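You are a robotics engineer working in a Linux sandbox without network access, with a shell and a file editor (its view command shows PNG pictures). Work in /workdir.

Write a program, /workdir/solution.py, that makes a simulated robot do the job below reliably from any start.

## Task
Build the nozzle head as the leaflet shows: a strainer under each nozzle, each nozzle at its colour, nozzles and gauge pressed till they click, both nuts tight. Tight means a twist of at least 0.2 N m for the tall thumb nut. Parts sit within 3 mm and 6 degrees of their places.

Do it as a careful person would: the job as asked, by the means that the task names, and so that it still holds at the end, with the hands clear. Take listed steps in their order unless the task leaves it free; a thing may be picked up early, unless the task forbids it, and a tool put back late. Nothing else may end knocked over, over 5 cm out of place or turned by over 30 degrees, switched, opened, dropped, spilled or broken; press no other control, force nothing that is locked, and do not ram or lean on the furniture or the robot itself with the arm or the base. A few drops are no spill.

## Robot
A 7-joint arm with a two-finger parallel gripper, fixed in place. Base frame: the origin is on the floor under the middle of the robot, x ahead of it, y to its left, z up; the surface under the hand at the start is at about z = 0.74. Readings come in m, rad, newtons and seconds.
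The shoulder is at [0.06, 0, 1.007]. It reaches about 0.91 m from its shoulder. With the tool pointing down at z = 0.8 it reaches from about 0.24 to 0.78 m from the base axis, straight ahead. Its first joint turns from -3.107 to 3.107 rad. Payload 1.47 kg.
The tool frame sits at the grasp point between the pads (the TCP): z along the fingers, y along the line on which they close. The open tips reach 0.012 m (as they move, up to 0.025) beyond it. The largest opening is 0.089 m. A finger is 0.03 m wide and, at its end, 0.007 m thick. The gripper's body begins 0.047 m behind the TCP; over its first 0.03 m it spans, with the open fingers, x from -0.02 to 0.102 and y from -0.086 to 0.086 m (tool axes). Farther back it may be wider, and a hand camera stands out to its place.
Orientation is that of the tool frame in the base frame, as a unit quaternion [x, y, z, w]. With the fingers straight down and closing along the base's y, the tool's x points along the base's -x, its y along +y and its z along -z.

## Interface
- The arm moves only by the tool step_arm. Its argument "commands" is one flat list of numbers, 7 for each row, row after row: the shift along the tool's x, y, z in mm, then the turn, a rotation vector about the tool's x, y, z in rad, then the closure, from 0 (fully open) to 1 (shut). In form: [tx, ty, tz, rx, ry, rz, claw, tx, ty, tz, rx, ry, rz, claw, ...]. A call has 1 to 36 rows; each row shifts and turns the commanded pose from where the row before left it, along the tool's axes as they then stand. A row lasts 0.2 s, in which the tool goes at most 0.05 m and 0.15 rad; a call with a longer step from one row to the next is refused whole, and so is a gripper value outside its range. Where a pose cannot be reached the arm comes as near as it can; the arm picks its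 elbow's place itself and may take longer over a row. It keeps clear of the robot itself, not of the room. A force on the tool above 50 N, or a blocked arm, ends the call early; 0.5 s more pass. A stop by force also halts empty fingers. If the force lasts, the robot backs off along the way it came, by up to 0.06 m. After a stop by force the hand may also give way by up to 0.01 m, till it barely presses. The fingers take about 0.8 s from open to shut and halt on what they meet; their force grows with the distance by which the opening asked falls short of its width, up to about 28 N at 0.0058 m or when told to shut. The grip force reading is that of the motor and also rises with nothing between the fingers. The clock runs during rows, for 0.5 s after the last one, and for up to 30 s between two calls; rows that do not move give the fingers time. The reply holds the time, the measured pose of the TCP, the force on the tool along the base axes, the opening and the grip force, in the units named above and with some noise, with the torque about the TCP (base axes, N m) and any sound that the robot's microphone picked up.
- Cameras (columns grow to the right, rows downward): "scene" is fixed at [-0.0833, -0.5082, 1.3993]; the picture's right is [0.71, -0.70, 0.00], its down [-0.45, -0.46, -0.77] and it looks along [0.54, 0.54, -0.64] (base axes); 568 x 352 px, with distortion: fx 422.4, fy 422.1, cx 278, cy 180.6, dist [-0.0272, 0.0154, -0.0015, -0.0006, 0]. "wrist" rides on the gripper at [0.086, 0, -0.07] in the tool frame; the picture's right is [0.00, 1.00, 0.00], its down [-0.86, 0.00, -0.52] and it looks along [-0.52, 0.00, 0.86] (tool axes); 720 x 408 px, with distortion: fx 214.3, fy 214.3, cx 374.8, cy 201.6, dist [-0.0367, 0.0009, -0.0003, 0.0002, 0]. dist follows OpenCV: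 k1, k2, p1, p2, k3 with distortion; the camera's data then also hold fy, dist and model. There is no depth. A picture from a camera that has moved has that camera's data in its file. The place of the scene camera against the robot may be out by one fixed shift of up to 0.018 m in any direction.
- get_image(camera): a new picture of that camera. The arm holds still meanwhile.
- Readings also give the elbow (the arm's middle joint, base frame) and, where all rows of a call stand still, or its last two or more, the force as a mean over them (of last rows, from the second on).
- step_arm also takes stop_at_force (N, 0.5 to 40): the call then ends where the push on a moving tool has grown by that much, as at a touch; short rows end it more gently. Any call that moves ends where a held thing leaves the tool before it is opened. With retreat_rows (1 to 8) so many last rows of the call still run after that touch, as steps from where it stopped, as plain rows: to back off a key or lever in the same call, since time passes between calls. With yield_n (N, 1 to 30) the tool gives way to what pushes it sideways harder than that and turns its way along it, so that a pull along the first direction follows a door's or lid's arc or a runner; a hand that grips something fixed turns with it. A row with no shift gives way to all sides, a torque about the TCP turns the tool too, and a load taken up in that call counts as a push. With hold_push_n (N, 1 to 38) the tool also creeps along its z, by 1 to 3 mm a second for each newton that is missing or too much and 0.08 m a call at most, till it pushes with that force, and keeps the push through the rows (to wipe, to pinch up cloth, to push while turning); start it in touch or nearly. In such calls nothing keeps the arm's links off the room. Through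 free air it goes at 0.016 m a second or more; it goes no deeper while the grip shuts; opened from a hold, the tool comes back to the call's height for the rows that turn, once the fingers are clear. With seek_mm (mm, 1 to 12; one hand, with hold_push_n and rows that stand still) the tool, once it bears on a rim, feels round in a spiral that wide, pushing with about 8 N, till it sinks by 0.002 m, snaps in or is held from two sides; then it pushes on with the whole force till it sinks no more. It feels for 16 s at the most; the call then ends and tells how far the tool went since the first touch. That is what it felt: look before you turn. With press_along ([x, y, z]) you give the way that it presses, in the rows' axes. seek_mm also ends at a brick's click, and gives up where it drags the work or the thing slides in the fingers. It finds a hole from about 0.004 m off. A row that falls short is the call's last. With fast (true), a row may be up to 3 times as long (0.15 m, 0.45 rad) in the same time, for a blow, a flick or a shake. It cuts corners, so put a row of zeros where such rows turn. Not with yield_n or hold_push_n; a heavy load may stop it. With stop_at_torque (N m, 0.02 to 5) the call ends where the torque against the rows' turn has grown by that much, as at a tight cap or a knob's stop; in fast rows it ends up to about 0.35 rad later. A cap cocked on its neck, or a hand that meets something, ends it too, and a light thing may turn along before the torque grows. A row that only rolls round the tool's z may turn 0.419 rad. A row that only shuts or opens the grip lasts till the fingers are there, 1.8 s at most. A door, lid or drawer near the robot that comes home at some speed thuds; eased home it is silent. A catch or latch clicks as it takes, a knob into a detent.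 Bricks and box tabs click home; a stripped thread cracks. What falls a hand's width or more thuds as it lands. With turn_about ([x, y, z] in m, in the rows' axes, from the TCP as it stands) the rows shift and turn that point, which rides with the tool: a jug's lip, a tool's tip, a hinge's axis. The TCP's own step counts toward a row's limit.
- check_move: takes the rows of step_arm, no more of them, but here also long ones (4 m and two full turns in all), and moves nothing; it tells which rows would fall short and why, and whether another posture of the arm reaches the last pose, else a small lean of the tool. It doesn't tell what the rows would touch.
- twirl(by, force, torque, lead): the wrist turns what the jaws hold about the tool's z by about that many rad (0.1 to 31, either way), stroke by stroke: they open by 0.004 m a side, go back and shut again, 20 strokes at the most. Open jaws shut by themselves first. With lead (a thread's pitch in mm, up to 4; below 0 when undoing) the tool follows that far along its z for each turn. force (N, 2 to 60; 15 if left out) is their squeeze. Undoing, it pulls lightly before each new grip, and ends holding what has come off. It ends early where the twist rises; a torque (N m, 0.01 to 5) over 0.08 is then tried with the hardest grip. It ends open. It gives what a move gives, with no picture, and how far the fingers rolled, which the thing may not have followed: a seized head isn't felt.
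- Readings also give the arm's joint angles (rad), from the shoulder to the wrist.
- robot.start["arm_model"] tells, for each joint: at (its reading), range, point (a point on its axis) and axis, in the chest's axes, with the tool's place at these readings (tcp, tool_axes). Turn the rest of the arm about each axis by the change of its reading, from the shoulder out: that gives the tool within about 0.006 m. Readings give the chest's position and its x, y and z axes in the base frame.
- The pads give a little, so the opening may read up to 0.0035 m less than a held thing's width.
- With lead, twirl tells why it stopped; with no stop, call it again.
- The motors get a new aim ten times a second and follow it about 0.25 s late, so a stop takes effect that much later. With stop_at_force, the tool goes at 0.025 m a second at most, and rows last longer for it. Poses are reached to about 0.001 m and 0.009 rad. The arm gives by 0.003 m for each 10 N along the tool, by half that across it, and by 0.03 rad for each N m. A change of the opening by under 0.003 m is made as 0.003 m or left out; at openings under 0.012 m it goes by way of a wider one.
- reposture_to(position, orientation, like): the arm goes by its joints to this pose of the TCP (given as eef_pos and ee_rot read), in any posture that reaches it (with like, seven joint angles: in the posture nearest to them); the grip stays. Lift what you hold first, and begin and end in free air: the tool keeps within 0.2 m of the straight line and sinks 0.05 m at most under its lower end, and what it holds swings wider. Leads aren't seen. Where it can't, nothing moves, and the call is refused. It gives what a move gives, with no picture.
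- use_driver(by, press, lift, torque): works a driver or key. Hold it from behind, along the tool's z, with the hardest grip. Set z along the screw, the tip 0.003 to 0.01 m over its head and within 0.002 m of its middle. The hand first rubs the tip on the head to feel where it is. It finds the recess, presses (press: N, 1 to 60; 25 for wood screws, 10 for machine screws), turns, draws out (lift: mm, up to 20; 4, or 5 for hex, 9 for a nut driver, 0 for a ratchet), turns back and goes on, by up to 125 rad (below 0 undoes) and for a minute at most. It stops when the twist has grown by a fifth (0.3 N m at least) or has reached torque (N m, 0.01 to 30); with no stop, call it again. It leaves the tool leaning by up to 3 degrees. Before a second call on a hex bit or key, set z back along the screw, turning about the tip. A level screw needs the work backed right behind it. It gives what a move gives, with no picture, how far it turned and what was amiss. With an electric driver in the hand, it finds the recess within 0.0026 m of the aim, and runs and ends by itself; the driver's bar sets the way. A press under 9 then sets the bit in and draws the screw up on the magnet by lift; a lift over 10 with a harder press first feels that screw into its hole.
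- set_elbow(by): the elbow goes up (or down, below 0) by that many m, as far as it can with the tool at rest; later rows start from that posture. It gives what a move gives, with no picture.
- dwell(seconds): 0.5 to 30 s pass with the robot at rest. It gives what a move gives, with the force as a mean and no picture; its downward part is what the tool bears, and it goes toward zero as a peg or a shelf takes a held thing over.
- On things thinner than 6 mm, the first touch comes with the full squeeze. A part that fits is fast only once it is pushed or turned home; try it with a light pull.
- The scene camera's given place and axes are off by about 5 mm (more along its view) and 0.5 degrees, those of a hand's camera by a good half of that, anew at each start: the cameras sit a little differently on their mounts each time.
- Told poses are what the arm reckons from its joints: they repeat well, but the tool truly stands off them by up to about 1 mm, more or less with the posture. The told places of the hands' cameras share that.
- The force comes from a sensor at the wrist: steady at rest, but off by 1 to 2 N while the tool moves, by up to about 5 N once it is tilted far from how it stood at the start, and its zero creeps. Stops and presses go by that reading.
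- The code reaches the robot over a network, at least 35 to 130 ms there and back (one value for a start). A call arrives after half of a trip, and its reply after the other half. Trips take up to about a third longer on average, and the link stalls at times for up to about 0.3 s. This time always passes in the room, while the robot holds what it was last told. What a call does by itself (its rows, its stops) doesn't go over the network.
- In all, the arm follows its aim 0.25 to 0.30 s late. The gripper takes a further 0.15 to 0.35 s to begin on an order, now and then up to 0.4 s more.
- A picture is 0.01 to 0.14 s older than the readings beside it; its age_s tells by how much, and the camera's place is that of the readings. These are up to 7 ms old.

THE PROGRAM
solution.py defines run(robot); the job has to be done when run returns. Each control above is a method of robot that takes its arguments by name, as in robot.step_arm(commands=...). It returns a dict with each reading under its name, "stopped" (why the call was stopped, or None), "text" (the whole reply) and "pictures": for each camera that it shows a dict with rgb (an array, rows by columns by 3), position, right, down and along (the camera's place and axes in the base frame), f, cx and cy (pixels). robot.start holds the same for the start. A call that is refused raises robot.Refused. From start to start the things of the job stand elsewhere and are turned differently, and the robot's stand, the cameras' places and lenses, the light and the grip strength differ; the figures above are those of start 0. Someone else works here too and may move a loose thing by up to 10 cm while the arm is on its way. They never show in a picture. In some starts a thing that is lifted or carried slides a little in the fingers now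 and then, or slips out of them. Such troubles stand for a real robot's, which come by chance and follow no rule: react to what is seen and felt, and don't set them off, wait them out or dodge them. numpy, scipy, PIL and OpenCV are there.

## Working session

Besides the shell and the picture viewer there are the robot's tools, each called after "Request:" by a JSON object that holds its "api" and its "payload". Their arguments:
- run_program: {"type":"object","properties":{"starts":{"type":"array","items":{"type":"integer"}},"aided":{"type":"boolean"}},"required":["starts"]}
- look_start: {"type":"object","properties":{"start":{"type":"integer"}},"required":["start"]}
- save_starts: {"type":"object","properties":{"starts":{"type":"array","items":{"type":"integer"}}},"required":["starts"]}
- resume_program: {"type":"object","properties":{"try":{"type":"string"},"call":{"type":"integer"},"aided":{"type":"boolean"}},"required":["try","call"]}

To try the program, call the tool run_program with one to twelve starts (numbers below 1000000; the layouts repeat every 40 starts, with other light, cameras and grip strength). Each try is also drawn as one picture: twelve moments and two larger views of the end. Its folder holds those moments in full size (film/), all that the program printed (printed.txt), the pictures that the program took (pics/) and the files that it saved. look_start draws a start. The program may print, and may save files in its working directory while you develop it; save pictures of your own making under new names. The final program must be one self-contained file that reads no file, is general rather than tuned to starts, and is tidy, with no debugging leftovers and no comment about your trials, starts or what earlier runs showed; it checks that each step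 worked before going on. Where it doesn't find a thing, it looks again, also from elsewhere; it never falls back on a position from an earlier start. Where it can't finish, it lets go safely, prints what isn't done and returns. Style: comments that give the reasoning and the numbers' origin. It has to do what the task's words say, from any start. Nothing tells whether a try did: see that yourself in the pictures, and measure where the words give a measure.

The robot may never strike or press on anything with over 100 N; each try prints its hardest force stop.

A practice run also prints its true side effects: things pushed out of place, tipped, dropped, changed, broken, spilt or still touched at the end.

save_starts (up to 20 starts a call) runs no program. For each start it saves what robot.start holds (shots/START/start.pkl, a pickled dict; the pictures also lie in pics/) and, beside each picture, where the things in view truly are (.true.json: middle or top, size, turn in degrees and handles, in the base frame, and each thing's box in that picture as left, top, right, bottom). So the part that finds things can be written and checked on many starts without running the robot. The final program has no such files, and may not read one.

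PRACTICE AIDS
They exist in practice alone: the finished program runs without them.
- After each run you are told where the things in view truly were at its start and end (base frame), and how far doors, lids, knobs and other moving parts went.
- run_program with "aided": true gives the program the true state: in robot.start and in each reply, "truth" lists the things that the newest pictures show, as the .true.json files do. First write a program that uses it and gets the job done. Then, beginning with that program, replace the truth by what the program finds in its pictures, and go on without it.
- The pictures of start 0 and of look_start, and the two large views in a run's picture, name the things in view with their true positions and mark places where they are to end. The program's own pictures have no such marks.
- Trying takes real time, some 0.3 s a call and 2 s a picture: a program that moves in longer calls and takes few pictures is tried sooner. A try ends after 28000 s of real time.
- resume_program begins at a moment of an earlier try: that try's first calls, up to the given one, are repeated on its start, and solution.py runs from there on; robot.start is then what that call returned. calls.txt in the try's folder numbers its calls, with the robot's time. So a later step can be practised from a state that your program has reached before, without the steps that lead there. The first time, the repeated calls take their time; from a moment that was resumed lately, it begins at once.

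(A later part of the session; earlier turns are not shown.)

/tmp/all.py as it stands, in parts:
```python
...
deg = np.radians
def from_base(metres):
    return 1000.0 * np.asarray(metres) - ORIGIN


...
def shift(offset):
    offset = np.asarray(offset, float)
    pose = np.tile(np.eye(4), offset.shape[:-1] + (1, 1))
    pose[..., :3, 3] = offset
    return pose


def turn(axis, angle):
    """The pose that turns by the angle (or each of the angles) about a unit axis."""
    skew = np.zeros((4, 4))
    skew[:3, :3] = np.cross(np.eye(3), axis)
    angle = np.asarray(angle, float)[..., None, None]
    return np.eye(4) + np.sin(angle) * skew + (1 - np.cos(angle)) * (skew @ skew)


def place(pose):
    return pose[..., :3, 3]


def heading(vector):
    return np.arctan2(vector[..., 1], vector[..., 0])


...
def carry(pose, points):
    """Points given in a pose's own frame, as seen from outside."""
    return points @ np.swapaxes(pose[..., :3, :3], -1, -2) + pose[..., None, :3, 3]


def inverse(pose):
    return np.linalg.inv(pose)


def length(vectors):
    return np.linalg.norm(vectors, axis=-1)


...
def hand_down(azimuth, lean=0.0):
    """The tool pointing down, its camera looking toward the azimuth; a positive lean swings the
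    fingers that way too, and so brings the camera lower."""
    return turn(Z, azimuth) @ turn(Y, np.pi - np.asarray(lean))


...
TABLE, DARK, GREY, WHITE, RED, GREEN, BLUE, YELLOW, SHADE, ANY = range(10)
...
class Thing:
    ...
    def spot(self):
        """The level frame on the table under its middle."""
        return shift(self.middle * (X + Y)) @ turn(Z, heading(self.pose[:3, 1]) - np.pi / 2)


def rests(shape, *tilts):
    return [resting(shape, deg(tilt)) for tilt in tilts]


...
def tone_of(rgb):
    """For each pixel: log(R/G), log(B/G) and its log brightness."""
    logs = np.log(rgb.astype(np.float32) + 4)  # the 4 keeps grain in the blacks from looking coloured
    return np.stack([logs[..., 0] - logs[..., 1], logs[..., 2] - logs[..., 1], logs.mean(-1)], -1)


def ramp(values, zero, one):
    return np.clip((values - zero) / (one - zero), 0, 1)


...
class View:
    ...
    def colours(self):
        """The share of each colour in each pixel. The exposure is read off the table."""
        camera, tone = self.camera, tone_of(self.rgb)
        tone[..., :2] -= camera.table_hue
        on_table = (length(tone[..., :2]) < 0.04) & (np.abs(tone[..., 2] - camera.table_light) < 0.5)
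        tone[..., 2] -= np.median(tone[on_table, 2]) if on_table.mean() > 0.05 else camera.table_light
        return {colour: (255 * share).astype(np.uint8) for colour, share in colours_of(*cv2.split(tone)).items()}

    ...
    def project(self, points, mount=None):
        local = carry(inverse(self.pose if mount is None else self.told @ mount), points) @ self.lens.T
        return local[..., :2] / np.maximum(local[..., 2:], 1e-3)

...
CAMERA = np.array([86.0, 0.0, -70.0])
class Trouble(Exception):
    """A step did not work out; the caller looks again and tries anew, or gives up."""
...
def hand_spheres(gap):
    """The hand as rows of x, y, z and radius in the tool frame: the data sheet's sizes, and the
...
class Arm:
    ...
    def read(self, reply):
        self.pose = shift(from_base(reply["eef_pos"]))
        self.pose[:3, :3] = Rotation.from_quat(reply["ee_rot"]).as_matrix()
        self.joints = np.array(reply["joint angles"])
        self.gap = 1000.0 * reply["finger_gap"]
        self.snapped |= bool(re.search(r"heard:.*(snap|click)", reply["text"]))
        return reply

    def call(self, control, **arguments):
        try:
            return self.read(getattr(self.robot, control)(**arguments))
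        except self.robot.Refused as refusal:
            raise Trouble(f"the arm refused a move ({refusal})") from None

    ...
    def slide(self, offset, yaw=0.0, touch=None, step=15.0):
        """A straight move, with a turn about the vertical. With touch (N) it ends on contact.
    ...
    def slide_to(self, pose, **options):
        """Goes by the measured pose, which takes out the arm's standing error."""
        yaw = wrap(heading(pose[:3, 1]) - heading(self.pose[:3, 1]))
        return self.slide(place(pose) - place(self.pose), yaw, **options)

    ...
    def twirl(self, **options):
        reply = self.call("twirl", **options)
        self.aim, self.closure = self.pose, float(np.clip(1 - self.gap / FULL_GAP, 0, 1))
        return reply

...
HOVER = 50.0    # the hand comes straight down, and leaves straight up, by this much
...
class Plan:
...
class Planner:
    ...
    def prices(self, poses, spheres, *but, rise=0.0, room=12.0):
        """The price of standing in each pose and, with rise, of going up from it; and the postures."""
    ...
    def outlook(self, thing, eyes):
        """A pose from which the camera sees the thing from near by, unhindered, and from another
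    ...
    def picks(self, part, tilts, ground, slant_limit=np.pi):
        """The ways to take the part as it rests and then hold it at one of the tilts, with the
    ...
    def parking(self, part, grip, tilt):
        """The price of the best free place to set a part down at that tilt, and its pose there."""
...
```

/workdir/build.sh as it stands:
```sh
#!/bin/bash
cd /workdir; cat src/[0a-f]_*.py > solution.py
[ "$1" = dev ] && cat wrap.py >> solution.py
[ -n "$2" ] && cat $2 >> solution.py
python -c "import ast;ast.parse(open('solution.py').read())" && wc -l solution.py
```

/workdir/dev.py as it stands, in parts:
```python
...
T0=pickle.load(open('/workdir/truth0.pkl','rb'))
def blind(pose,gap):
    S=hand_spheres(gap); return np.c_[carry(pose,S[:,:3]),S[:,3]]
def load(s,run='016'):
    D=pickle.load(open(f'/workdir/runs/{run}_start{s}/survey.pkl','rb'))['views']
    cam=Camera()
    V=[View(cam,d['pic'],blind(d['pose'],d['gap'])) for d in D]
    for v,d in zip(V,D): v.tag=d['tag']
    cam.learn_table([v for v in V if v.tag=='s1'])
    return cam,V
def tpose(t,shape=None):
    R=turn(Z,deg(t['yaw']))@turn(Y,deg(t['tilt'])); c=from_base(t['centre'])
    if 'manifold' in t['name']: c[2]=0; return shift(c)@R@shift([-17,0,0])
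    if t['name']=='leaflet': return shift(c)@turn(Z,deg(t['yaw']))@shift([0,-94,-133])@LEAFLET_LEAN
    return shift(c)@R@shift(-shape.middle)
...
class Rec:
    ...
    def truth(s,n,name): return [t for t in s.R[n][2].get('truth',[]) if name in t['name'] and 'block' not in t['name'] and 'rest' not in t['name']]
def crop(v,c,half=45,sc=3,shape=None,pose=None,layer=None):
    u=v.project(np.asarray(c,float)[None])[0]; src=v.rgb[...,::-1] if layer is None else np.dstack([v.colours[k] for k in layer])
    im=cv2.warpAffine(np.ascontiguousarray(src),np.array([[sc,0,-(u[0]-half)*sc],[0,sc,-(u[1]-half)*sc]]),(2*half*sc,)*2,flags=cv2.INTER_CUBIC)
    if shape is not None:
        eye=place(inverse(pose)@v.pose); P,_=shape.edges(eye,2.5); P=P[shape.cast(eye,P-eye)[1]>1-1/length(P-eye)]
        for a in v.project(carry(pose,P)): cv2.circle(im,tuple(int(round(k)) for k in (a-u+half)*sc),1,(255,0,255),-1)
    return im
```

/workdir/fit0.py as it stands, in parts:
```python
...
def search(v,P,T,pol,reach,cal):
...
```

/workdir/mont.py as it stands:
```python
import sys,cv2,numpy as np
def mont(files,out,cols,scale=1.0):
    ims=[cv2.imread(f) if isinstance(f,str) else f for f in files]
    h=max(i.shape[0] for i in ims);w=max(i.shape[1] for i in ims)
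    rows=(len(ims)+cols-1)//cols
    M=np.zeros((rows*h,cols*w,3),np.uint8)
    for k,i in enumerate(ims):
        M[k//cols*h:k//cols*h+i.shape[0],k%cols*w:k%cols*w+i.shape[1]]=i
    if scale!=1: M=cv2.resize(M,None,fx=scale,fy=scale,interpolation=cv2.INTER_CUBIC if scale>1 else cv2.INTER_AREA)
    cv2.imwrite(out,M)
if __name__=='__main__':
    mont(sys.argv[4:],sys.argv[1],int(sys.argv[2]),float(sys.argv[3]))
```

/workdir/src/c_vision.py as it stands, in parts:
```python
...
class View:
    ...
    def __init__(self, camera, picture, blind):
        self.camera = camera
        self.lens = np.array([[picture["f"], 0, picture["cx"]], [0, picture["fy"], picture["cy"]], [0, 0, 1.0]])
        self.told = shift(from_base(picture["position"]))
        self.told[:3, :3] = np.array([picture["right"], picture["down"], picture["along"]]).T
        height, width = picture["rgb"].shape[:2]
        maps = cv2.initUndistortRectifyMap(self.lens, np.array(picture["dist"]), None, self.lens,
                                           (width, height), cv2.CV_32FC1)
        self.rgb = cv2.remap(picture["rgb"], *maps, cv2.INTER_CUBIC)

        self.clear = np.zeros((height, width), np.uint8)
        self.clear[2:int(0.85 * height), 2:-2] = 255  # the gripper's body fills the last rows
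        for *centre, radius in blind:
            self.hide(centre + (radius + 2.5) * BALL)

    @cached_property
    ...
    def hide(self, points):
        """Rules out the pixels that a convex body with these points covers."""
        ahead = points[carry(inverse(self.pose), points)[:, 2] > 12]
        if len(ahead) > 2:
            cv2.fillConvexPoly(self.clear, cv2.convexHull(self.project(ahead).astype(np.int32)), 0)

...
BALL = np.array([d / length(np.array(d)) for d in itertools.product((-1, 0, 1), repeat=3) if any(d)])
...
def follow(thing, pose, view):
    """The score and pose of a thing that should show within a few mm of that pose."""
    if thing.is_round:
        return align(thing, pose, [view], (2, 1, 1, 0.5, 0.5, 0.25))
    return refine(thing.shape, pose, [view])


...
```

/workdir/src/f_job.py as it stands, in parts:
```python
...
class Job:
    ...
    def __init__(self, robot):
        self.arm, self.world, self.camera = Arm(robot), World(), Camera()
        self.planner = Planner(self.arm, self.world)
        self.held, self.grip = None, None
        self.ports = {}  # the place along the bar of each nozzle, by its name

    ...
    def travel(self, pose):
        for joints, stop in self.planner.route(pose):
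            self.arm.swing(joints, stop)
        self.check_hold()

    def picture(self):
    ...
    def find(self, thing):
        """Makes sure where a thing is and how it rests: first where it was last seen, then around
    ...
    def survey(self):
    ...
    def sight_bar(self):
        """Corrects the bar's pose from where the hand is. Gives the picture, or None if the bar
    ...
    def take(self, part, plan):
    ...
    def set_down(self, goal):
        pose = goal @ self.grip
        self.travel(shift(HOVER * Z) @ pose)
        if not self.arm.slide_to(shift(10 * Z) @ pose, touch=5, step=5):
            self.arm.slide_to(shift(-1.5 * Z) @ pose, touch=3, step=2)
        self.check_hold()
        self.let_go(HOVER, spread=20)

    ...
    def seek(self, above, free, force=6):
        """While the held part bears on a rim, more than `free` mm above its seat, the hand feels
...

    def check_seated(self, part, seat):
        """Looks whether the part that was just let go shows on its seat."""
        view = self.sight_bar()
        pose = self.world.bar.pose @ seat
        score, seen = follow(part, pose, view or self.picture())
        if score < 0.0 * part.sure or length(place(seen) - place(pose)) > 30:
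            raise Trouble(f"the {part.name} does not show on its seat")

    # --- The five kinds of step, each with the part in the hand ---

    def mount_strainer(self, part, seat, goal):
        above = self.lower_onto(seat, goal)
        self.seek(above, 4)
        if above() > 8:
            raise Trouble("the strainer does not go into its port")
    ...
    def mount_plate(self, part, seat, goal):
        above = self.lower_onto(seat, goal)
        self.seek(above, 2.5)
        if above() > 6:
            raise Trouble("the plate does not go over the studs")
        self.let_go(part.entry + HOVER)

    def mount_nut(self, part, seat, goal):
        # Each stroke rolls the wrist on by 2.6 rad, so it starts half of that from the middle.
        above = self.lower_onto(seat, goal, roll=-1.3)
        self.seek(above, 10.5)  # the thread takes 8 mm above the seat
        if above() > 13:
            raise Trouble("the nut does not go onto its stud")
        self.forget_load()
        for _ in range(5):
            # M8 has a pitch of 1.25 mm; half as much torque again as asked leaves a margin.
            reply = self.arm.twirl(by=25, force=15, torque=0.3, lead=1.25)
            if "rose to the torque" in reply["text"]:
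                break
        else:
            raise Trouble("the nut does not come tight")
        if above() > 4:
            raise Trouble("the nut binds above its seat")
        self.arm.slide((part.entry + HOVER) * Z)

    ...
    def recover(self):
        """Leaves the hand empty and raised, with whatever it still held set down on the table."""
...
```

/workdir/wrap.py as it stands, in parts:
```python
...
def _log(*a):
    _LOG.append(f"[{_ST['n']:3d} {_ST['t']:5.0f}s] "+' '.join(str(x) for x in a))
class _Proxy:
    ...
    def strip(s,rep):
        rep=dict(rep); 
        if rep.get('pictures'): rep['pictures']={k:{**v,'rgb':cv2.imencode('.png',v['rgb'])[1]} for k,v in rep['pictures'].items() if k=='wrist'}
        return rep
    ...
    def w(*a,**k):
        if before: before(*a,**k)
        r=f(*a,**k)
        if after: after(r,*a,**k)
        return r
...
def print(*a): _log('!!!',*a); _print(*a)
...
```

```bash
cd /workdir && python - <<'E'
import re
def sub(f,a,b,n=1):
    s=open(f).read(); assert s.count(a)>=1,(f,a); open(f,'w').write(s.replace(a,b) if n==0 else s.replace(a,b,n))
sub('src/c_vision.py','''        for *centre, radius in blind:
            self.hide(centre + (radius + 2.5) * BALL)
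''','''        for *centre, radius in blind[carry(inverse(self.pose), blind[:, :3])[:, 2] > 15]:
            self.hide(centre + (radius + 2.5) * BALL)
''')
f='src/f_job.py'
sub(f,'''        self.held, self.grip = None, None
''','''        self.held, self.grip, self.taken_from = None, None, None
''')
sub(f,'''    def check_seated(self, part, seat):
        """Looks whether the part that was just let go shows on its seat."""
        view = self.sight_bar()
        pose = self.world.bar.pose @ seat
        score, seen = follow(part, pose, view or self.picture())
        if score < 0.0 * part.sure or length(place(seen) - place(pose)) > 30:
            raise Trouble(f"the {part.name} does not show on its seat")
''','''    def check_seated(self, part, seat):
        """Looks whether the part that was just let go shows on its seat: from where the hand is
        and, if that leaves a doubt, from other sides."""
        eyes = []
        for _ in range(3):
            view = self.sight_bar() or self.picture()
            part.pose = self.world.bar.pose @ seat
            score, seen = follow(part, part.pose, view)
            if score > 0.8 * part.sure and length(place(seen) - place(part.pose)) < 3:
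                return
            eyes.append(place(view.pose))
            self.travel(self.planner.outlook(part, eyes))
        raise Trouble(f"the {part.name} does not show on its seat")
''')
sub(f,'''        self.seek(above, 2.5)
        if above() > 6:
''','''        self.seek(above, 2.5)
        if above() > 15:  # a plate that sits askew in the fingers binds, and drops home when let go
''')
sub(f,'''            # M8 has a pitch of 1.25 mm; half as much torque again as asked leaves a margin.
            reply = self.arm.twirl(by=25, force=15, torque=0.3, lead=1.25)
''','''            # Four turns a call. The hand follows M8's pitch of 1.25 mm, but not below the seat, as
            # the nut may lag. Half as much torque again as asked leaves a margin.
            reply = self.arm.twirl(by=25, force=15, torque=0.3, lead=float(np.clip(above() / 4, 0.2, 1.25)))
''')
sub(f,'for _ in range(5):\n            # Four','for _ in range(6):\n            # Four')
E
cat > x2.py <<'E'

def _turn_to(job,part,tilts):
    best=None
    for price,tilt,grip,pick in job.planner.picks(part,tilts,0.0)[:12]:
        more,goal=job.planner.parking(part,grip,tilt)
        if best is None or price+more<best[0]: best=price+more,Plan(grip,pick,goal)
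    _log('turn',part.name,best[0],np.degrees(np.arccos(best[1].goal[2,2])))
    job.take(part,best[1]); job.set_down(best[1].goal)
def _run(robot):
    job=Job(robot); job.survey(); w=job.world
    for part in w.strainers[:2]:
        try:
            job.find(part); _turn_to(job,part,deg(np.array([45,-45,50,-50])))
            part.pose=part.spot@part.rests[1]; job.find(part); _log('LYING',part.name)
            for az in (0,np.pi):
                for lean,d in ((0,70),(20,60)):
                    try:
                        job.travel(shift(part.middle)@hand_down(heading(part.pose[:3,2])+az,deg(lean))@shift([15,0,-d])); job.picture(); _log('END',az,lean)
                    except Trouble as e: _log(e)
        except Exception: _log(_tb.format_exc()); job.recover()
E
./build.sh dev x2.py
```

```text
1616 solution.py
```

Request:
{"api": "run_program", "payload": {"starts": [11], "aided": true}}

```text
start 11: the program ran to its end; ended at 342 s after 224 calls; force stops 0; side effects: none; picture: runs/020_start11/film.png
truly, at the start (base frame, m): manifold bar middle [0.465, 0.068, 0.776], turned 17.0 degrees; thimble strainer middle [0.427, 0.37, 0.753], turned -67.0 degrees; thimble strainer middle [0.588, 0.43, 0.753], turned 32.0 degrees; thimble strainer middle [0.523, 0.209, 0.753], turned 37.0 degrees; thimble strainer middle [0.576, 0.285, 0.753], turned 172.0 degrees; keeper plate middle [0.516, -0.147, 0.756], turned -109.0 degrees; green nozzle middle [0.48, 0.281, 0.751], turned 53.0 degrees; red nozzle middle [0.371, 0.515, 0.751], turned 18.0 degrees; blue nozzle middle [0.433, 0.192, 0.751], turned -65.0 degrees; yellow nozzle middle [0.378, 0.407, 0.751], turned 127.0 degrees; tall thumb nut middle [0.41, -0.101, 0.753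], turned -97.0 degrees; tall thumb nut middle [0.288, -0.052, 0.753], turned 145.0 degrees; test gauge middle [0.309, -0.24, 0.76], turned 102.0 degrees; keeper plate rest middle [0.516, -0.147, 0.746], turned -109.0 degrees; gauge block middle [0.415, -0.26, 0.751], turned -90.0 degrees; leaflet middle [0.781, 0.104, 0.873], turned -90.0 degrees
truly, at the end (base frame, m): manifold bar middle [0.465, 0.068, 0.776], turned 17.0 degrees; thimble strainer middle [0.386, 0.29, 0.746], turned 90.0 degrees; keeper plate middle [0.516, -0.147, 0.756], turned -109.0 degrees; green nozzle middle [0.48, 0.281, 0.751], turned 53.0 degrees; blue nozzle middle [0.433, 0.192, 0.751], turned -65.0 degrees; tall thumb nut middle [0.41, -0.101, 0.753], turned -97.0 degrees; tall thumb nut middle [0.288, -0.052, 0.753], turned 145.0 degrees; test gauge middle [0.309, -0.24, 0.76], turned 102.0 degrees; sealant tub middle [0.88, -0.3, 0.776], turned -90.0 degrees; test glue tub middle [0.88, -0.2, 0.776], turned -90.0 degrees; hose tail carton middle [0.88, -0.42, 0.766], turned -90.0 degrees; keeper plate rest middle [0.516, -0.147, 0.746], turned -109.0 degrees; leaflet middle [0.781, 0.104, 0.873], turned -90.0 degrees; gauge block middle [0.415, -0.26, 0.751], turned -90.0 degrees
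calls 224 sim 342 real 689 cpu 125
```

```bash
cd /workdir && tail -n +13 runs/020_start11/log.txt | cut -c1-200
```

```text
[ 52    91s] recognise strainer 0.52 at [463. 208.  13.] tilt 0 err [ 0.2 -1.   0. ] ttilt 0
[ 52    91s] turn strainer 8.669243283782142 45.0
[ 55    97s]   follow strainer 0.52 moved [-0.2 -1.   0. ] at [463. 207.  13.] tilt 0 err [ 0. -2.  0.] ttilt 0
[ 63   112s]   let go
[ 70   120s] recognise strainer 0.51 at [481. 216.   6.] tilt 90 err [ 1.2 -0.1 -0.2] ttilt 90 dyaw -91.5
[ 70   120s] LYING strainer
[ 73   124s] END 0 0
[ 75   125s] END 0 20
[ 78   130s] END 3.141592653589793 0
[ 80   131s] END 3.141592653589793 20
[ 84   136s] recognise strainer 0.40 at [368. 370.  13.] tilt 0 err [ 0.8 -0.5  0. ] ttilt 0
[ 84   136s] turn strainer 8.687313247834252 45.0
[ 87   140s]   follow strainer 0.39 moved [-0.8 -1.5  0. ] at [367. 368.  13.] tilt 0 err [ 0. -2.  0.] ttilt 0
[ 95   156s]     step_arm {'stop_at_force': 3} | row 7:  [] z 28.4 gap 12.0 F [0. 0. 0.] 
[ 95   156s]   let go
[102   164s] recognise strainer 0.25 at [326. 296.   6.] tilt 90 err [ 0.1  5.9 -0.2] ttilt 90 dyaw 118.3
[102   164s] sightings strainer [(0.25, 450, -84, 13), (0.25, 546, 46, 6), (0.25, 326, 296, 6), (0.21, 301, 536, 6), (0.2, 333, -189, 6), (0.2, 534, 273, 6), (0.15, 428, -157, 13)]
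[108   178s] recognise strainer 0.10 at [454. -84.   6.] tilt 90 err [-2.55e+01 -3.00e+02 -2.00e-01] ttilt 90 dyaw 81.8
[113   186s] recognise strainer 0.02 at [545.  35.   6.] tilt 90 err [  65.5 -180.7   -0.2] ttilt 90 dyaw -140.8
[118   192s] recognise strainer 0.22 at [327. 292.   6.] tilt 90 err [ 0.5  2.  -0.2] ttilt 90 dyaw -96.5
[153   224s] sightings strainer [(0.28, 327, 290, 6), (0.19, 797, -370, 6), (0.16, 376, -281, 6), (0.15, 858, -39, 6)]
[157   243s] recognise strainer 0.23 at [327. 289.   6.] tilt 90 err [ 0.8 -0.8 -0.2] ttilt 90 dyaw -90.0
[165   257s] recognise strainer 0.14 at [ 798. -369.    6.] tilt 90 err [ 3.18e+02 -5.85e+02 -2.00e-01] ttilt 90 dyaw -113.7
[170   265s] recognise strainer 0.13 at [ 372. -285.    6.] tilt 90 err [-1.082e+02 -5.005e+02 -2.000e-01] ttilt 90 dyaw 35.9
[203   294s] sightings strainer [(0.23, 326, 296, 6), (0.21, 184, -464, 6), (0.17, 798, -371, 6), (0.16, 377, -281, 6)]
[209   317s] recognise strainer 0.21 at [326. 297.   6.] tilt 90 err [ 0.2  6.7 -0.2] ttilt 90 dyaw 130.6
[215   327s] recognise strainer 0.04 at [ 187. -465.    6.] tilt 90 err [-2.932e+02 -6.815e+02 -2.000e-01] ttilt 90 dyaw 32.5
[222   338s] recognise strainer 0.14 at [ 798. -371.    6.] tilt 90 err [ 3.178e+02 -5.870e+02 -2.000e-01] ttilt 90 dyaw 31.1
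[222   338s] Traceback (most recent call last):
  File "solution.py", line 1610, in _run
    part.pose=part.spot@part.rests[1]; job.find(part); _log('LYING',part.name)
                                       ~~~~~~~~^^^^^^
  File "solution.py", line 1248, in find
    raise Missing(f"the {thing.name} is nowhere to be seen")
<run_path>.Missing: the strainer is nowhere to be seen

[222   338s] recover
```

```bash
cd /workdir && cat > t26.py <<'E'
from dev import *
r=Rec('020_start11'); print(r.pics)
ims=[]
for n in [n for n in r.pics if 66<=n<=81]: 
    v=r.view(n); ims.append(crop(v,[480,216,6],30,5))
ims2=[]
for n in [n for n in r.pics if 99<=n<=102 or 114<=n<=118 or 154<=n<=157]: 
    v=r.view(n); ims2.append(crop(v,[326,290,6],30,5))
ims3=[crop(r.view(n),[326,290,6],30,5,layer=(WHITE,TABLE,DARK)) for n in r.pics if 99<=n<=102 or 114<=n<=118 or 154<=n<=157]
cv2.imwrite('v/a.png',np.vstack([np.hstack(ims[:6]),np.hstack(ims2[:6]),np.hstack(ims3[:6])]))
E
python t26.py
```

```text
[3, 5, 7, 9, 11, 13, 15, 17, 19, 21, 24, 26, 29, 33, 36, 38, 40, 42, 44, 46, 48, 50, 52, 55, 67, 70, 73, 75, 78, 80, 82, 84, 87, 99, 102, 106, 108, 110, 113, 116, 118, 120, 122, 124, 126, 128, 130, 132, 134, 136, 138, 141, 143, 145, 147, 149, 151, 153, 155, 157, 162, 165, 168, 170, 172, 174, 176, 178, 180, 182, 184, 186, 188, 191, 193, 195, 197, 199, 201, 203, 207, 209, 213, 215, 219, 222]
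```

View /workdir/v/a.png

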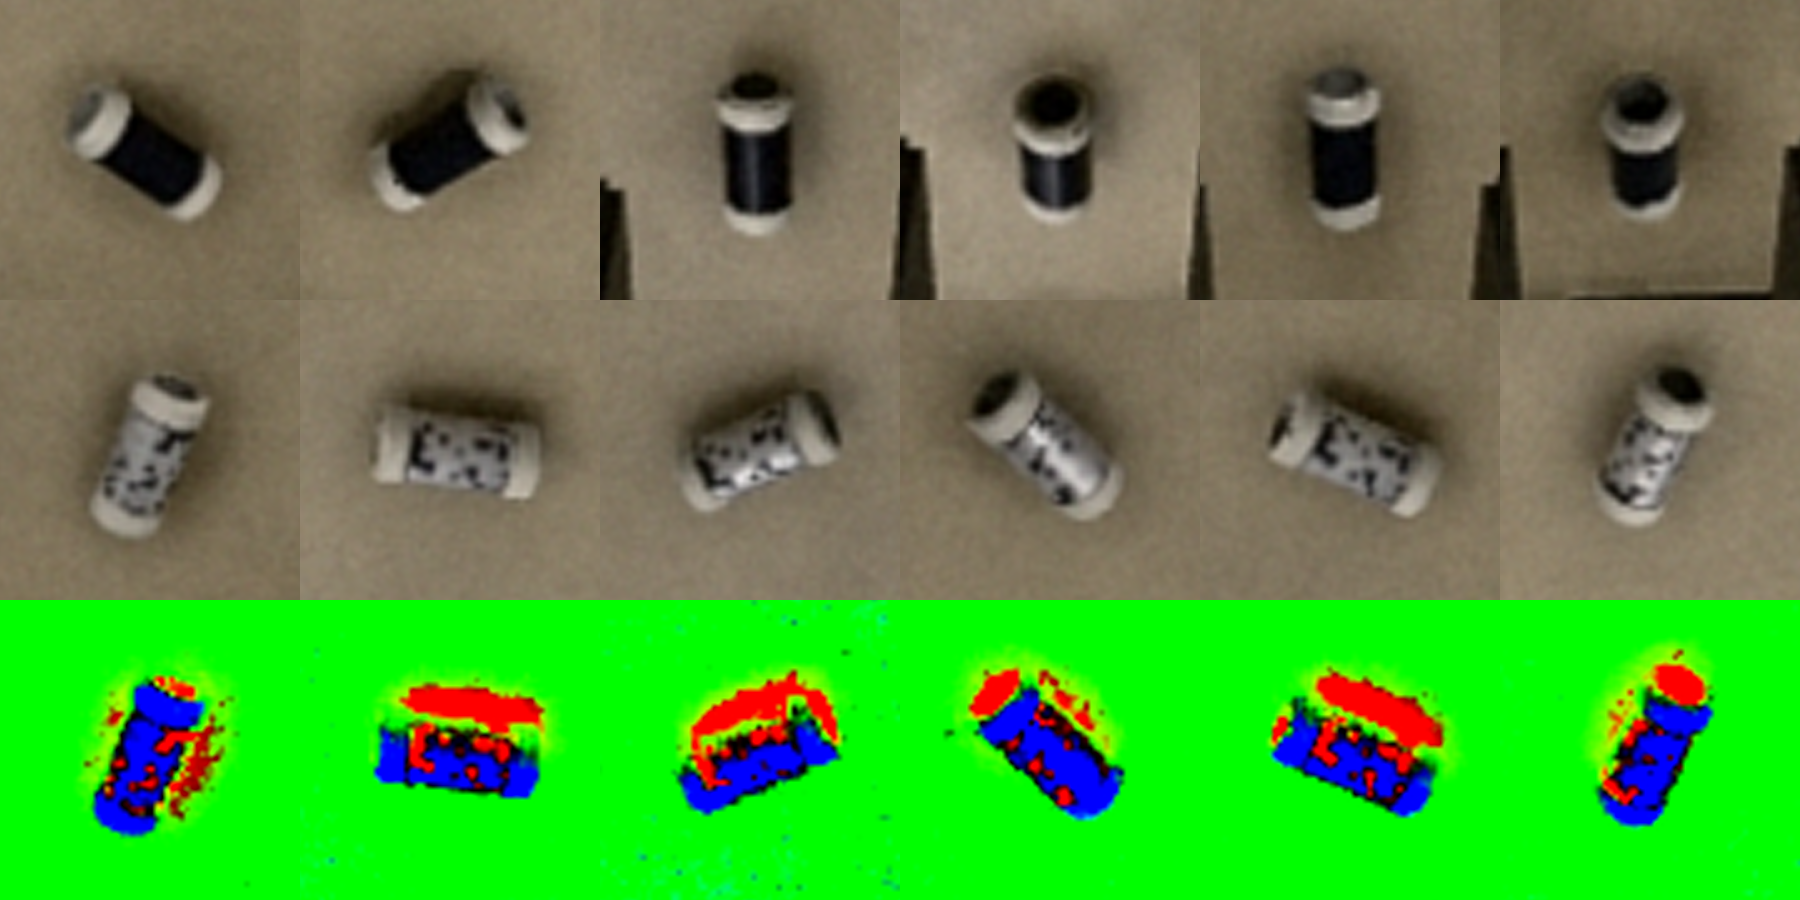

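```bash
cd /workdir && ls -t v | head -80 | tr '\n' ' '; ls runs/005_start0/pics runs/006_start0/pics runs/007_start0/pics | head -40
```

```text
a.png b.png runs/005_start0/pics:
000_scene.json
000_scene.png
000_wrist.json
000_wrist.png
005_wrist.json
005_wrist.png
009_wrist.json
009_wrist.png
014_wrist.json
014_wrist.png
018_wrist.json
018_wrist.png
023_wrist.json
023_wrist.png
027_wrist.json
027_wrist.png
032_wrist.json
032_wrist.png
036_wrist.json
036_wrist.png
041_wrist.json
041_wrist.png
046_wrist.json
046_wrist.png
051_wrist.json
051_wrist.png
055_wrist.json
055_wrist.png
060_wrist.json
060_wrist.png

runs/006_start0/pics:
000_scene.json
000_scene.png
000_wrist.json
000_wrist.png
050_wrist.json
050_wrist.png
057_wrist.json
```

```bash
cd /workdir && cat > t27.py <<'E'
from dev import *
import os
best=[]
L=[t for t in T0[0] if t['name']=='leaflet'] if isinstance(T0[0],list) else None
print(L)
P=tpose(L[0]); corners=carry(P,np.array([[-210,0,297],[210,0,297],[210,0,0],[-210,0,0.]]))
for f in glob.glob('runs/0*_start0/pics/*_wrist.json'):
    d=json.load(open(f)); 
    pos=from_base(d['position']); A=np.array([d['right'],d['down'],d['along']])
    for half,pts in (('L',carry(P,np.array([[-200,0,280],[0,0,280],[0,0,10],[-200,0,10.]]))),('R',carry(P,np.array([[200,0,280],[0,0,280],[0,0,10],[200,0,10.]])))):
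        l=(pts-pos)@A.T
        if (l[:,2]>20).all():
            u=l[:,:2]/l[:,2:]*d['f']+[d['cx'],d['cy']]
            if (u>-20).all() and (u<[740,380]).all(): best.append((cv2.contourArea(u.astype(np.float32)),half,f))
best.sort(reverse=True); print(best[:6])
E
python t27.py
```

```text
[{'name': 'leaflet', 'centre': [0.782, 0.063, 0.873], 'size': [0.42, 0.193, 0.265], 'yaw': -90.0, 'tilt': 0, 'foot_top_z': [0.74, 1.005], 'box': [134, 242, 394, 371]}]
[(67414.87466703169, 'R', 'runs/004_start0/pics/007_wrist.json'), (66532.51995029359, 'L', 'runs/004_start0/pics/007_wrist.json'), (66509.70144504064, 'L', 'runs/004_start0/pics/002_wrist.json'), (65880.20214523259, 'L', 'runs/004_start0/pics/004_wrist.json'), (65558.4954561653, 'R', 'runs/004_start0/pics/004_wrist.json'), (65533.49441634142, 'R', 'runs/004_start0/pics/009_wrist.json')]
```

```bash
cd /workdir && python -c "
import cv2
im=cv2.imread('runs/004_start0/pics/007_wrist.png'); cv2.imwrite('v/a.png',cv2.resize(cv2.rotate(im,cv2.ROTATE_180),None,fx=2.2,fy=2.2,interpolation=cv2.INTER_CUBIC))"
```

```text
(no output)
```

View /workdir/v/a.png

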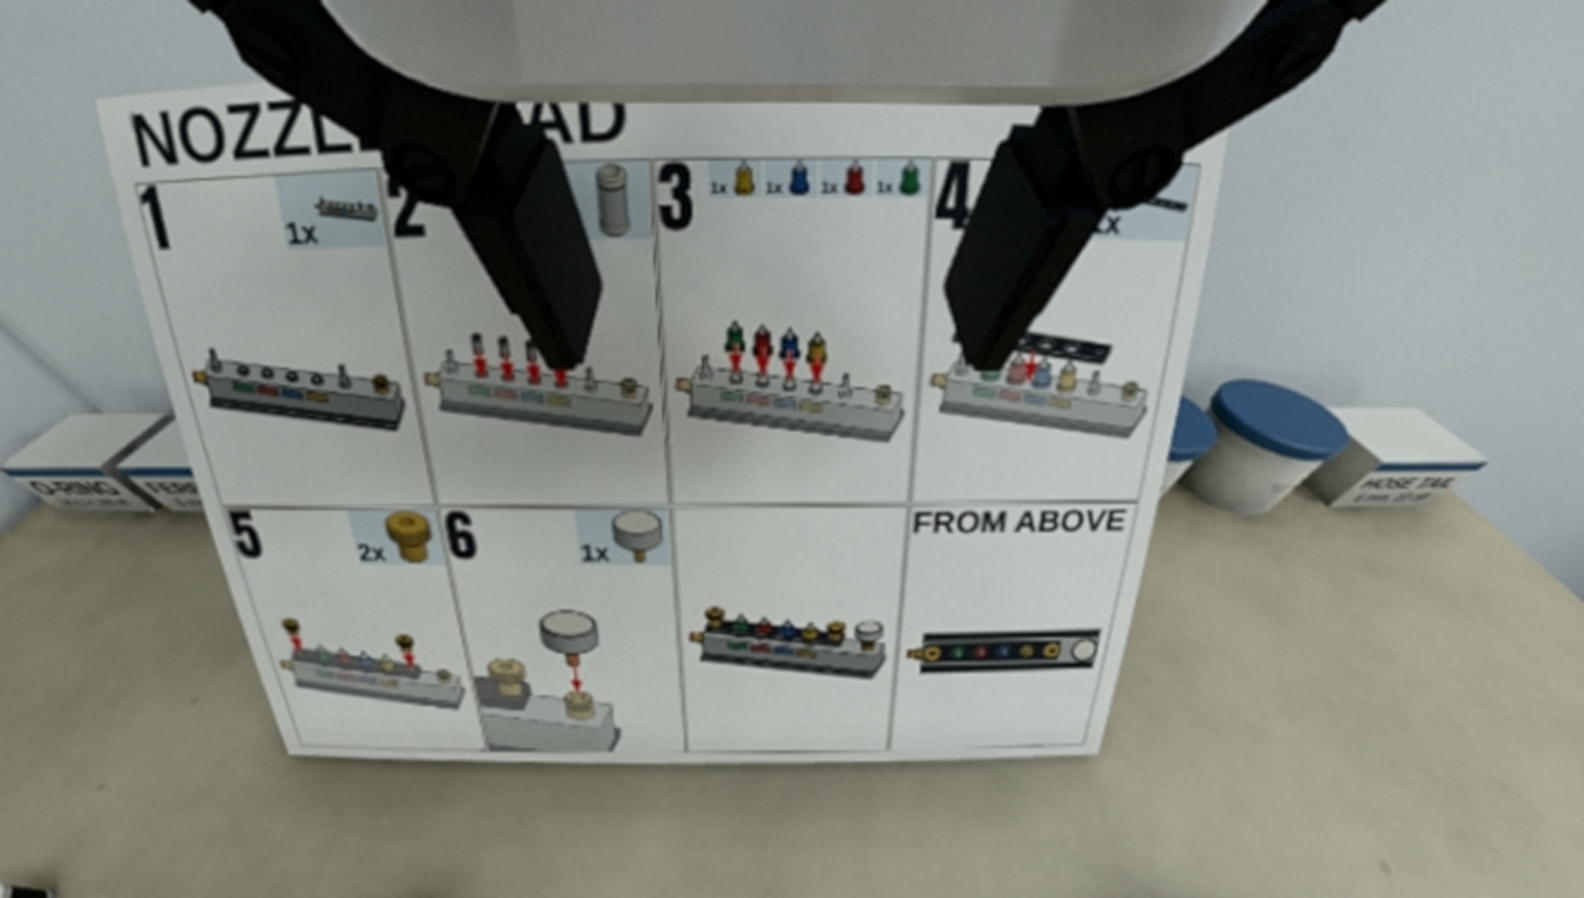

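```bash
cd /workdir && cat > x2.py <<'E'

def _turn_to(job,part,tilts):
    best=None
    for price,tilt,grip,pick in job.planner.picks(part,tilts,0.0)[:12]:
        more,goal=job.planner.parking(part,grip,tilt)
        if best is None or price+more<best[0]: best=price+more,Plan(grip,pick,goal)
    job.take(part,best[1]); job.set_down(best[1].goal); return best[1].goal
def _run(robot):
    job=Job(robot); job.survey(); w=job.world
    for part in w.strainers[:2]:
        try:
            job.find(part); g=_turn_to(job,part,deg(np.array([45,-45,50,-50])))
            part.sure=0.15
            part.pose=part.spot@part.rests[1]; job.find(part); top=heading(g[:3,2]); _log('LYING',part.name,part.middle,'top heading',np.degrees(top))
            for az in (0,np.pi/2,np.pi,-np.pi/2):
                for lean,h,d in ((28,52,50),(15,75,12)):
                    R=hand_down(top+az,deg(lean))
                    P=shift(part.middle*(X+Y)+h*Z-d*turn(Z,top+az)[:3,0])@R@shift(-CAMERA)
                    try:
                        if np.isfinite(job.planner.prices(P[None],hand_spheres(job.arm.gap),rise=HOVER)[0][0]):
                            job.travel(shift(HOVER*Z)@P); job.arm.slide_to(P,touch=5); job.picture(); _log('END',round(np.degrees(az)),lean); job.arm.slide(HOVER*Z)
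                    except Trouble as e: _log(e)
        except Exception: _log(_tb.format_exc()); job.recover()
E
./build.sh dev x2.py
```

```text
1619 solution.py
```

Request:
{"api": "run_program", "payload": {"starts": [11], "aided": true}}

```text
start 11: the program ran to its end; ended at 219 s after 136 calls; force stops 0; side effects: none; picture: runs/021_start11/film.png
truly, at the start (base frame, m): manifold bar middle [0.465, 0.068, 0.776], turned 17.0 degrees; thimble strainer middle [0.427, 0.37, 0.753], turned -67.0 degrees; thimble strainer middle [0.588, 0.43, 0.753], turned 32.0 degrees; thimble strainer middle [0.523, 0.209, 0.753], turned 37.0 degrees; thimble strainer middle [0.576, 0.285, 0.753], turned 172.0 degrees; keeper plate middle [0.516, -0.147, 0.756], turned -109.0 degrees; green nozzle middle [0.48, 0.281, 0.751], turned 53.0 degrees; red nozzle middle [0.371, 0.515, 0.751], turned 18.0 degrees; blue nozzle middle [0.433, 0.192, 0.751], turned -65.0 degrees; yellow nozzle middle [0.378, 0.407, 0.751], turned 127.0 degrees; tall thumb nut middle [0.41, -0.101, 0.753], turned -97.0 degrees; tall thumb nut middle [0.288, -0.052, 0.753], turned 145.0 degrees; test gauge middle [0.309, -0.24, 0.76], turned 102.0 degrees; keeper plate rest middle [0.516, -0.147, 0.746], turned -109.0 degrees; gauge block middle [0.415, -0.26, 0.751], turned -90.0 degrees; leaflet middle [0.781, 0.104, 0.873], turned -90.0 degrees
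truly, at the end (base frame, m): manifold bar middle [0.465, 0.068, 0.776], turned 17.0 degrees; thimble strainer middle [0.588, 0.43, 0.753], turned 32.0 degrees; thimble strainer middle [0.54, 0.216, 0.746], turned -2.0 degrees; thimble strainer middle [0.386, 0.292, 0.746], turned -91.0 degrees; keeper plate middle [0.516, -0.147, 0.756], turned -109.0 degrees; green nozzle middle [0.48, 0.281, 0.751], turned 53.0 degrees; red nozzle middle [0.371, 0.515, 0.751], turned 18.0 degrees; blue nozzle middle [0.439, 0.194, 0.751], turned -114.0 degrees; yellow nozzle middle [0.378, 0.407, 0.751], turned 127.0 degrees; tall thumb nut middle [0.41, -0.101, 0.753], turned -97.0 degrees; tall thumb nut middle [0.288, -0.052, 0.753], turned 145.0 degrees; test gauge middle [0.309, -0.24, 0.76], turned 102.0 degrees; strainer block middle [0.536, 0.371, 0.748], turned -90.0 degrees; keeper plate rest middle [0.516, -0.147, 0.746], turned -109.0 degrees; leaflet middle [0.781, 0.104, 0.873], turned -90.0 degrees
calls 136 sim 219 real 409 cpu 68
```

```bash
cd /workdir && tail -n +13 runs/021_start11/log.txt | cut -c1-170; cat > t26.py <<'E'
from dev import *
import re
r=Rec('021_start11'); ims=[]
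for l in open(r.dir+'/log.txt'):
    if 'LYING' in l: c=[float(x) for x in re.search(r'strainer \[(.*?)\]',l).group(1).split()]
    if 'END' in l:
        n=int(l[1:4]); im=crop(r.view(n),c,50,4); cv2.putText(im,l[12:].strip(),(5,20),0,.7,(0,0,255),2); ims.append(im)
        print(n,[ (np.round(from_base(t['centre'])).tolist(),t['yaw']) for t in r.truth(n,'blue')], place(r.view(n).pose).round())
while len(ims)%4: ims.append(0*ims[0])
cv2.imwrite('v/a.png',np.vstack([np.hstack(ims[k:k+4]) for k in range(0,len(ims),4)]))
E
python t26.py
```

```text
[ 52    89s] recognise strainer 0.52 at [463. 208.  13.] tilt 0 err [ 0.2 -1.2  0. ] ttilt 0
[ 55    95s]   follow strainer 0.49 moved [-0.2 -0.2  0. ] at [463. 208.  13.] tilt 0 err [ 0.  -1.5  0. ] ttilt 0
[ 63   110s]     step_arm {'stop_at_force': 3} | row 7:  [] z 29.4 gap 12.0 F [ 0.  0. -0.] 
[ 63   110s]   let go
[ 70   118s] recognise strainer 0.52 at [481. 216.   6.] tilt 90 err [ 1.   0.1 -0.2] ttilt 90 dyaw -93.0
[ 70   118s] LYING strainer [481.00486312 216.05075334   5.8       ] top heading 90.0
[ 72   123s]     step_arm {'stop_at_force': 5} | row 4:  [] z 39.6 gap 31.5 F [0. 0. 1.] 
[ 73   123s] END 0 28
[ 76   128s]     step_arm {'stop_at_force': 5} | row 4:  [] z 44.4 gap 31.5 F [1. 0. 1.] 
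[ 77   128s] END 0 15
[ 81   135s] END 90 28
[ 85   141s] END 180 28
[ 90   149s] END -90 15
[ 95   155s] recognise strainer 0.48 at [517. 284.  13.] tilt 0 err [ 1.2 -0.5  0. ] ttilt 0
[ 98   160s]   follow strainer 0.49 moved [-0.8  0.5  0. ] at [516. 285.  13.] tilt 0 err [0.5 0.  0. ] ttilt 0
[108   178s]   let go
[115   187s] recognise strainer 0.35 at [328. 293.   6.] tilt 90 err [ 1.5  0.9 -0.2] ttilt 90 dyaw 101.5
[115   187s] LYING strainer [327.54485458 292.91317194   5.8       ] top heading 0.0
[119   194s] END 90 28
[123   201s] END 180 28
[127   206s] END 180 15
[131   212s] END -90 28
[135   217s] END -90 15
73 [([373.0, 192.0, 11.0], -65.0)] [484. 161.  65.]
77 [([373.0, 192.0, 11.0], -65.0)] [483. 200.  94.]
81 [([373.0, 192.0, 11.0], -65.0)] [536. 218.  55.]
85 [([373.0, 192.0, 11.0], -65.0)] [480. 271.  55.]
90 [([373.0, 192.0, 11.0], -65.0)] [466. 214.  80.]
119 [([373.0, 192.0, 11.0], -65.0)] [329. 238.  55.]
123 [([373.0, 192.0, 11.0], -65.0)] [383. 295.  55.]
127 [([373.0, 192.0, 11.0], -65.0)] [344. 295.  80.]
131 [([373.0, 192.0, 11.0], -65.0)] [327. 347.  54.]
135 [([379.0, 194.0, 11.0], -115.0)] [326. 308.  78.]
```

View /workdir/v/a.png

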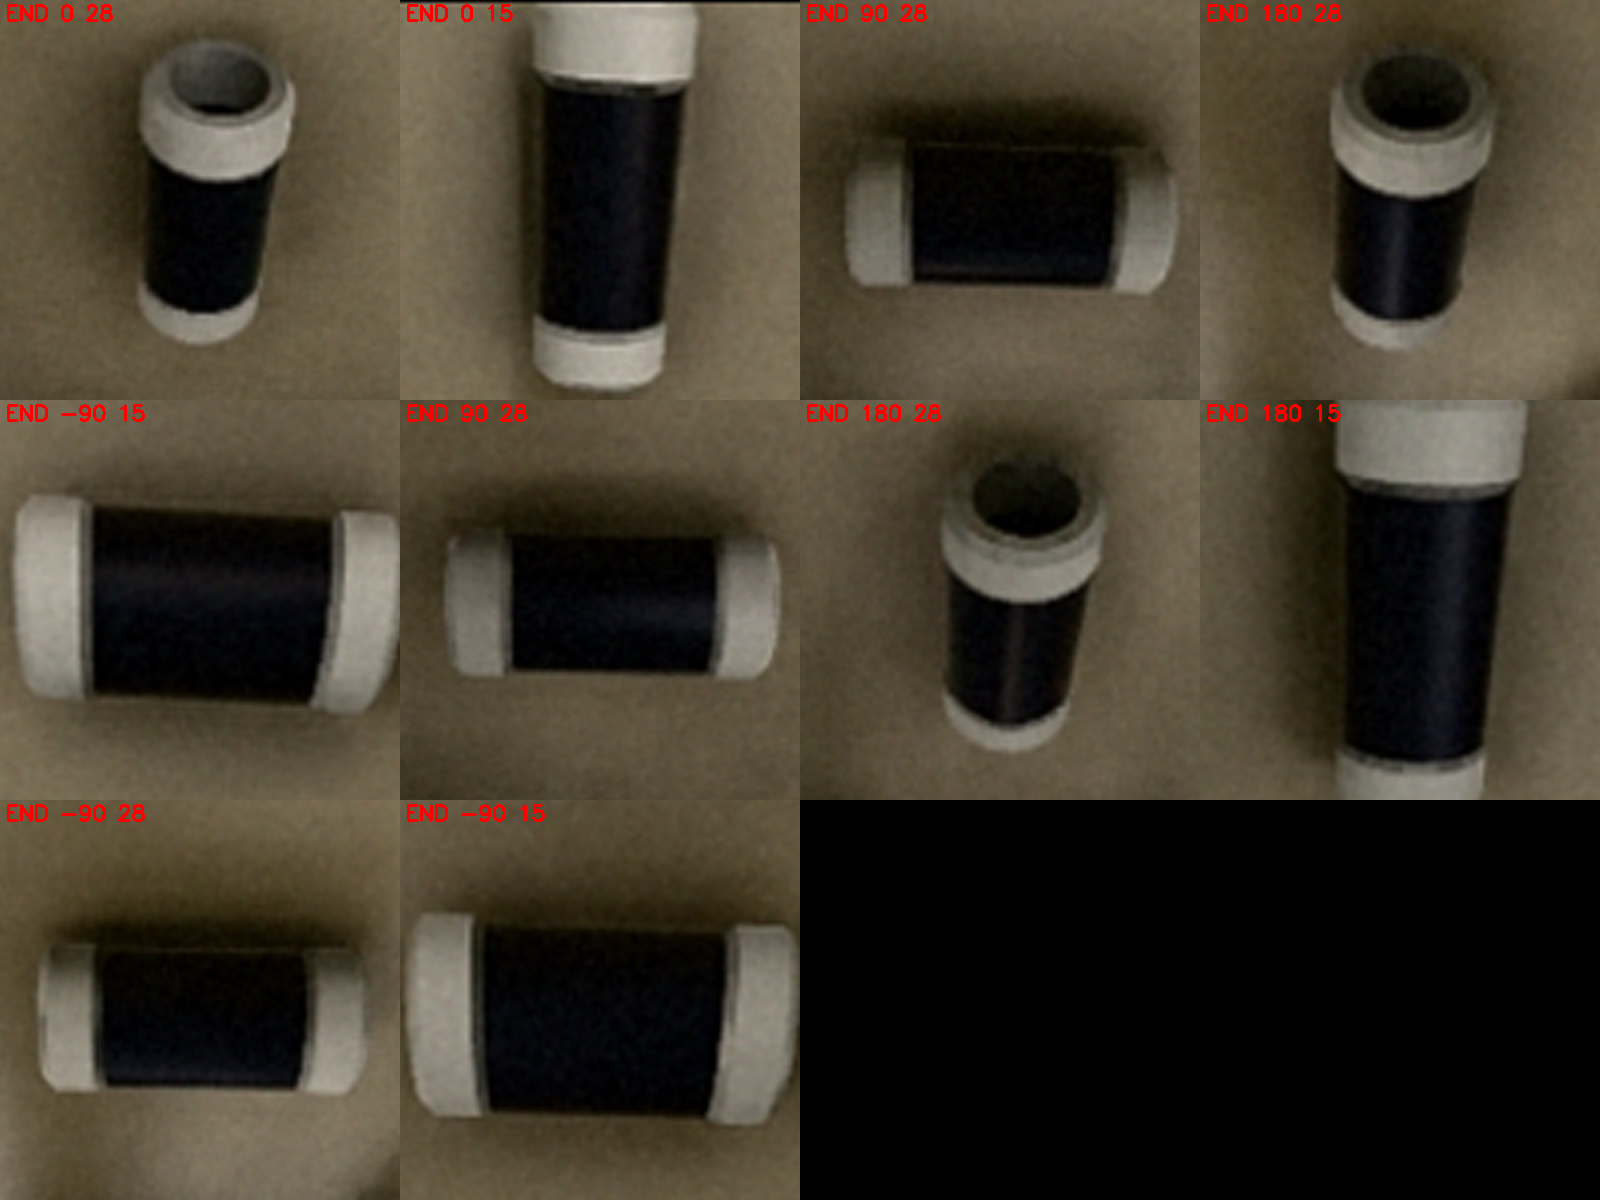

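```bash
cd /workdir && cat > t28.py <<'E'
from dev import *
def tones(v):
    tone=tone_of(v.rgb); tone[...,:2]-=v.camera.table_hue
    on=(length(tone[...,:2])<0.04)&(np.abs(tone[...,2]-v.camera.table_light)<0.5); tone[...,2]-=np.median(tone[on,2]); return tone
ims=[]
for run,ns,c in (('020_start11',[67,70,99,102,116,118],None),('018_start0',[109,111,114,50,52,147],None)):
    r=Rec(run); row=[[],[],[]]
    for n in ns:
        if n not in r.pics: n=min(r.pics,key=lambda k:abs(k-n))
        v=r.view(n); T=[from_base(t['centre']) for t in r.truth(n,'strainer')]
        c=min(T,key=lambda c:length(v.project(c[None])[0]-[375,190]))
        t=tones(v); row[0].append(crop(v,c,25,4))
        v.colours[20]=(255*ramp(t[...,1],-0.1,0.4)).astype(np.uint8); v.colours[21]=(255*ramp(t[...,1],0.05,0.2)).astype(np.uint8)
        row[1].append(crop(v,c,25,4,layer=(20,20,20))); row[2].append(crop(v,c,25,4,layer=(21,WHITE,DARK)))
    ims+=[np.hstack(x) for x in row]
cv2.imwrite('v/a.png',np.vstack(ims))
E
python t28.py
```

```text
(no output)
```

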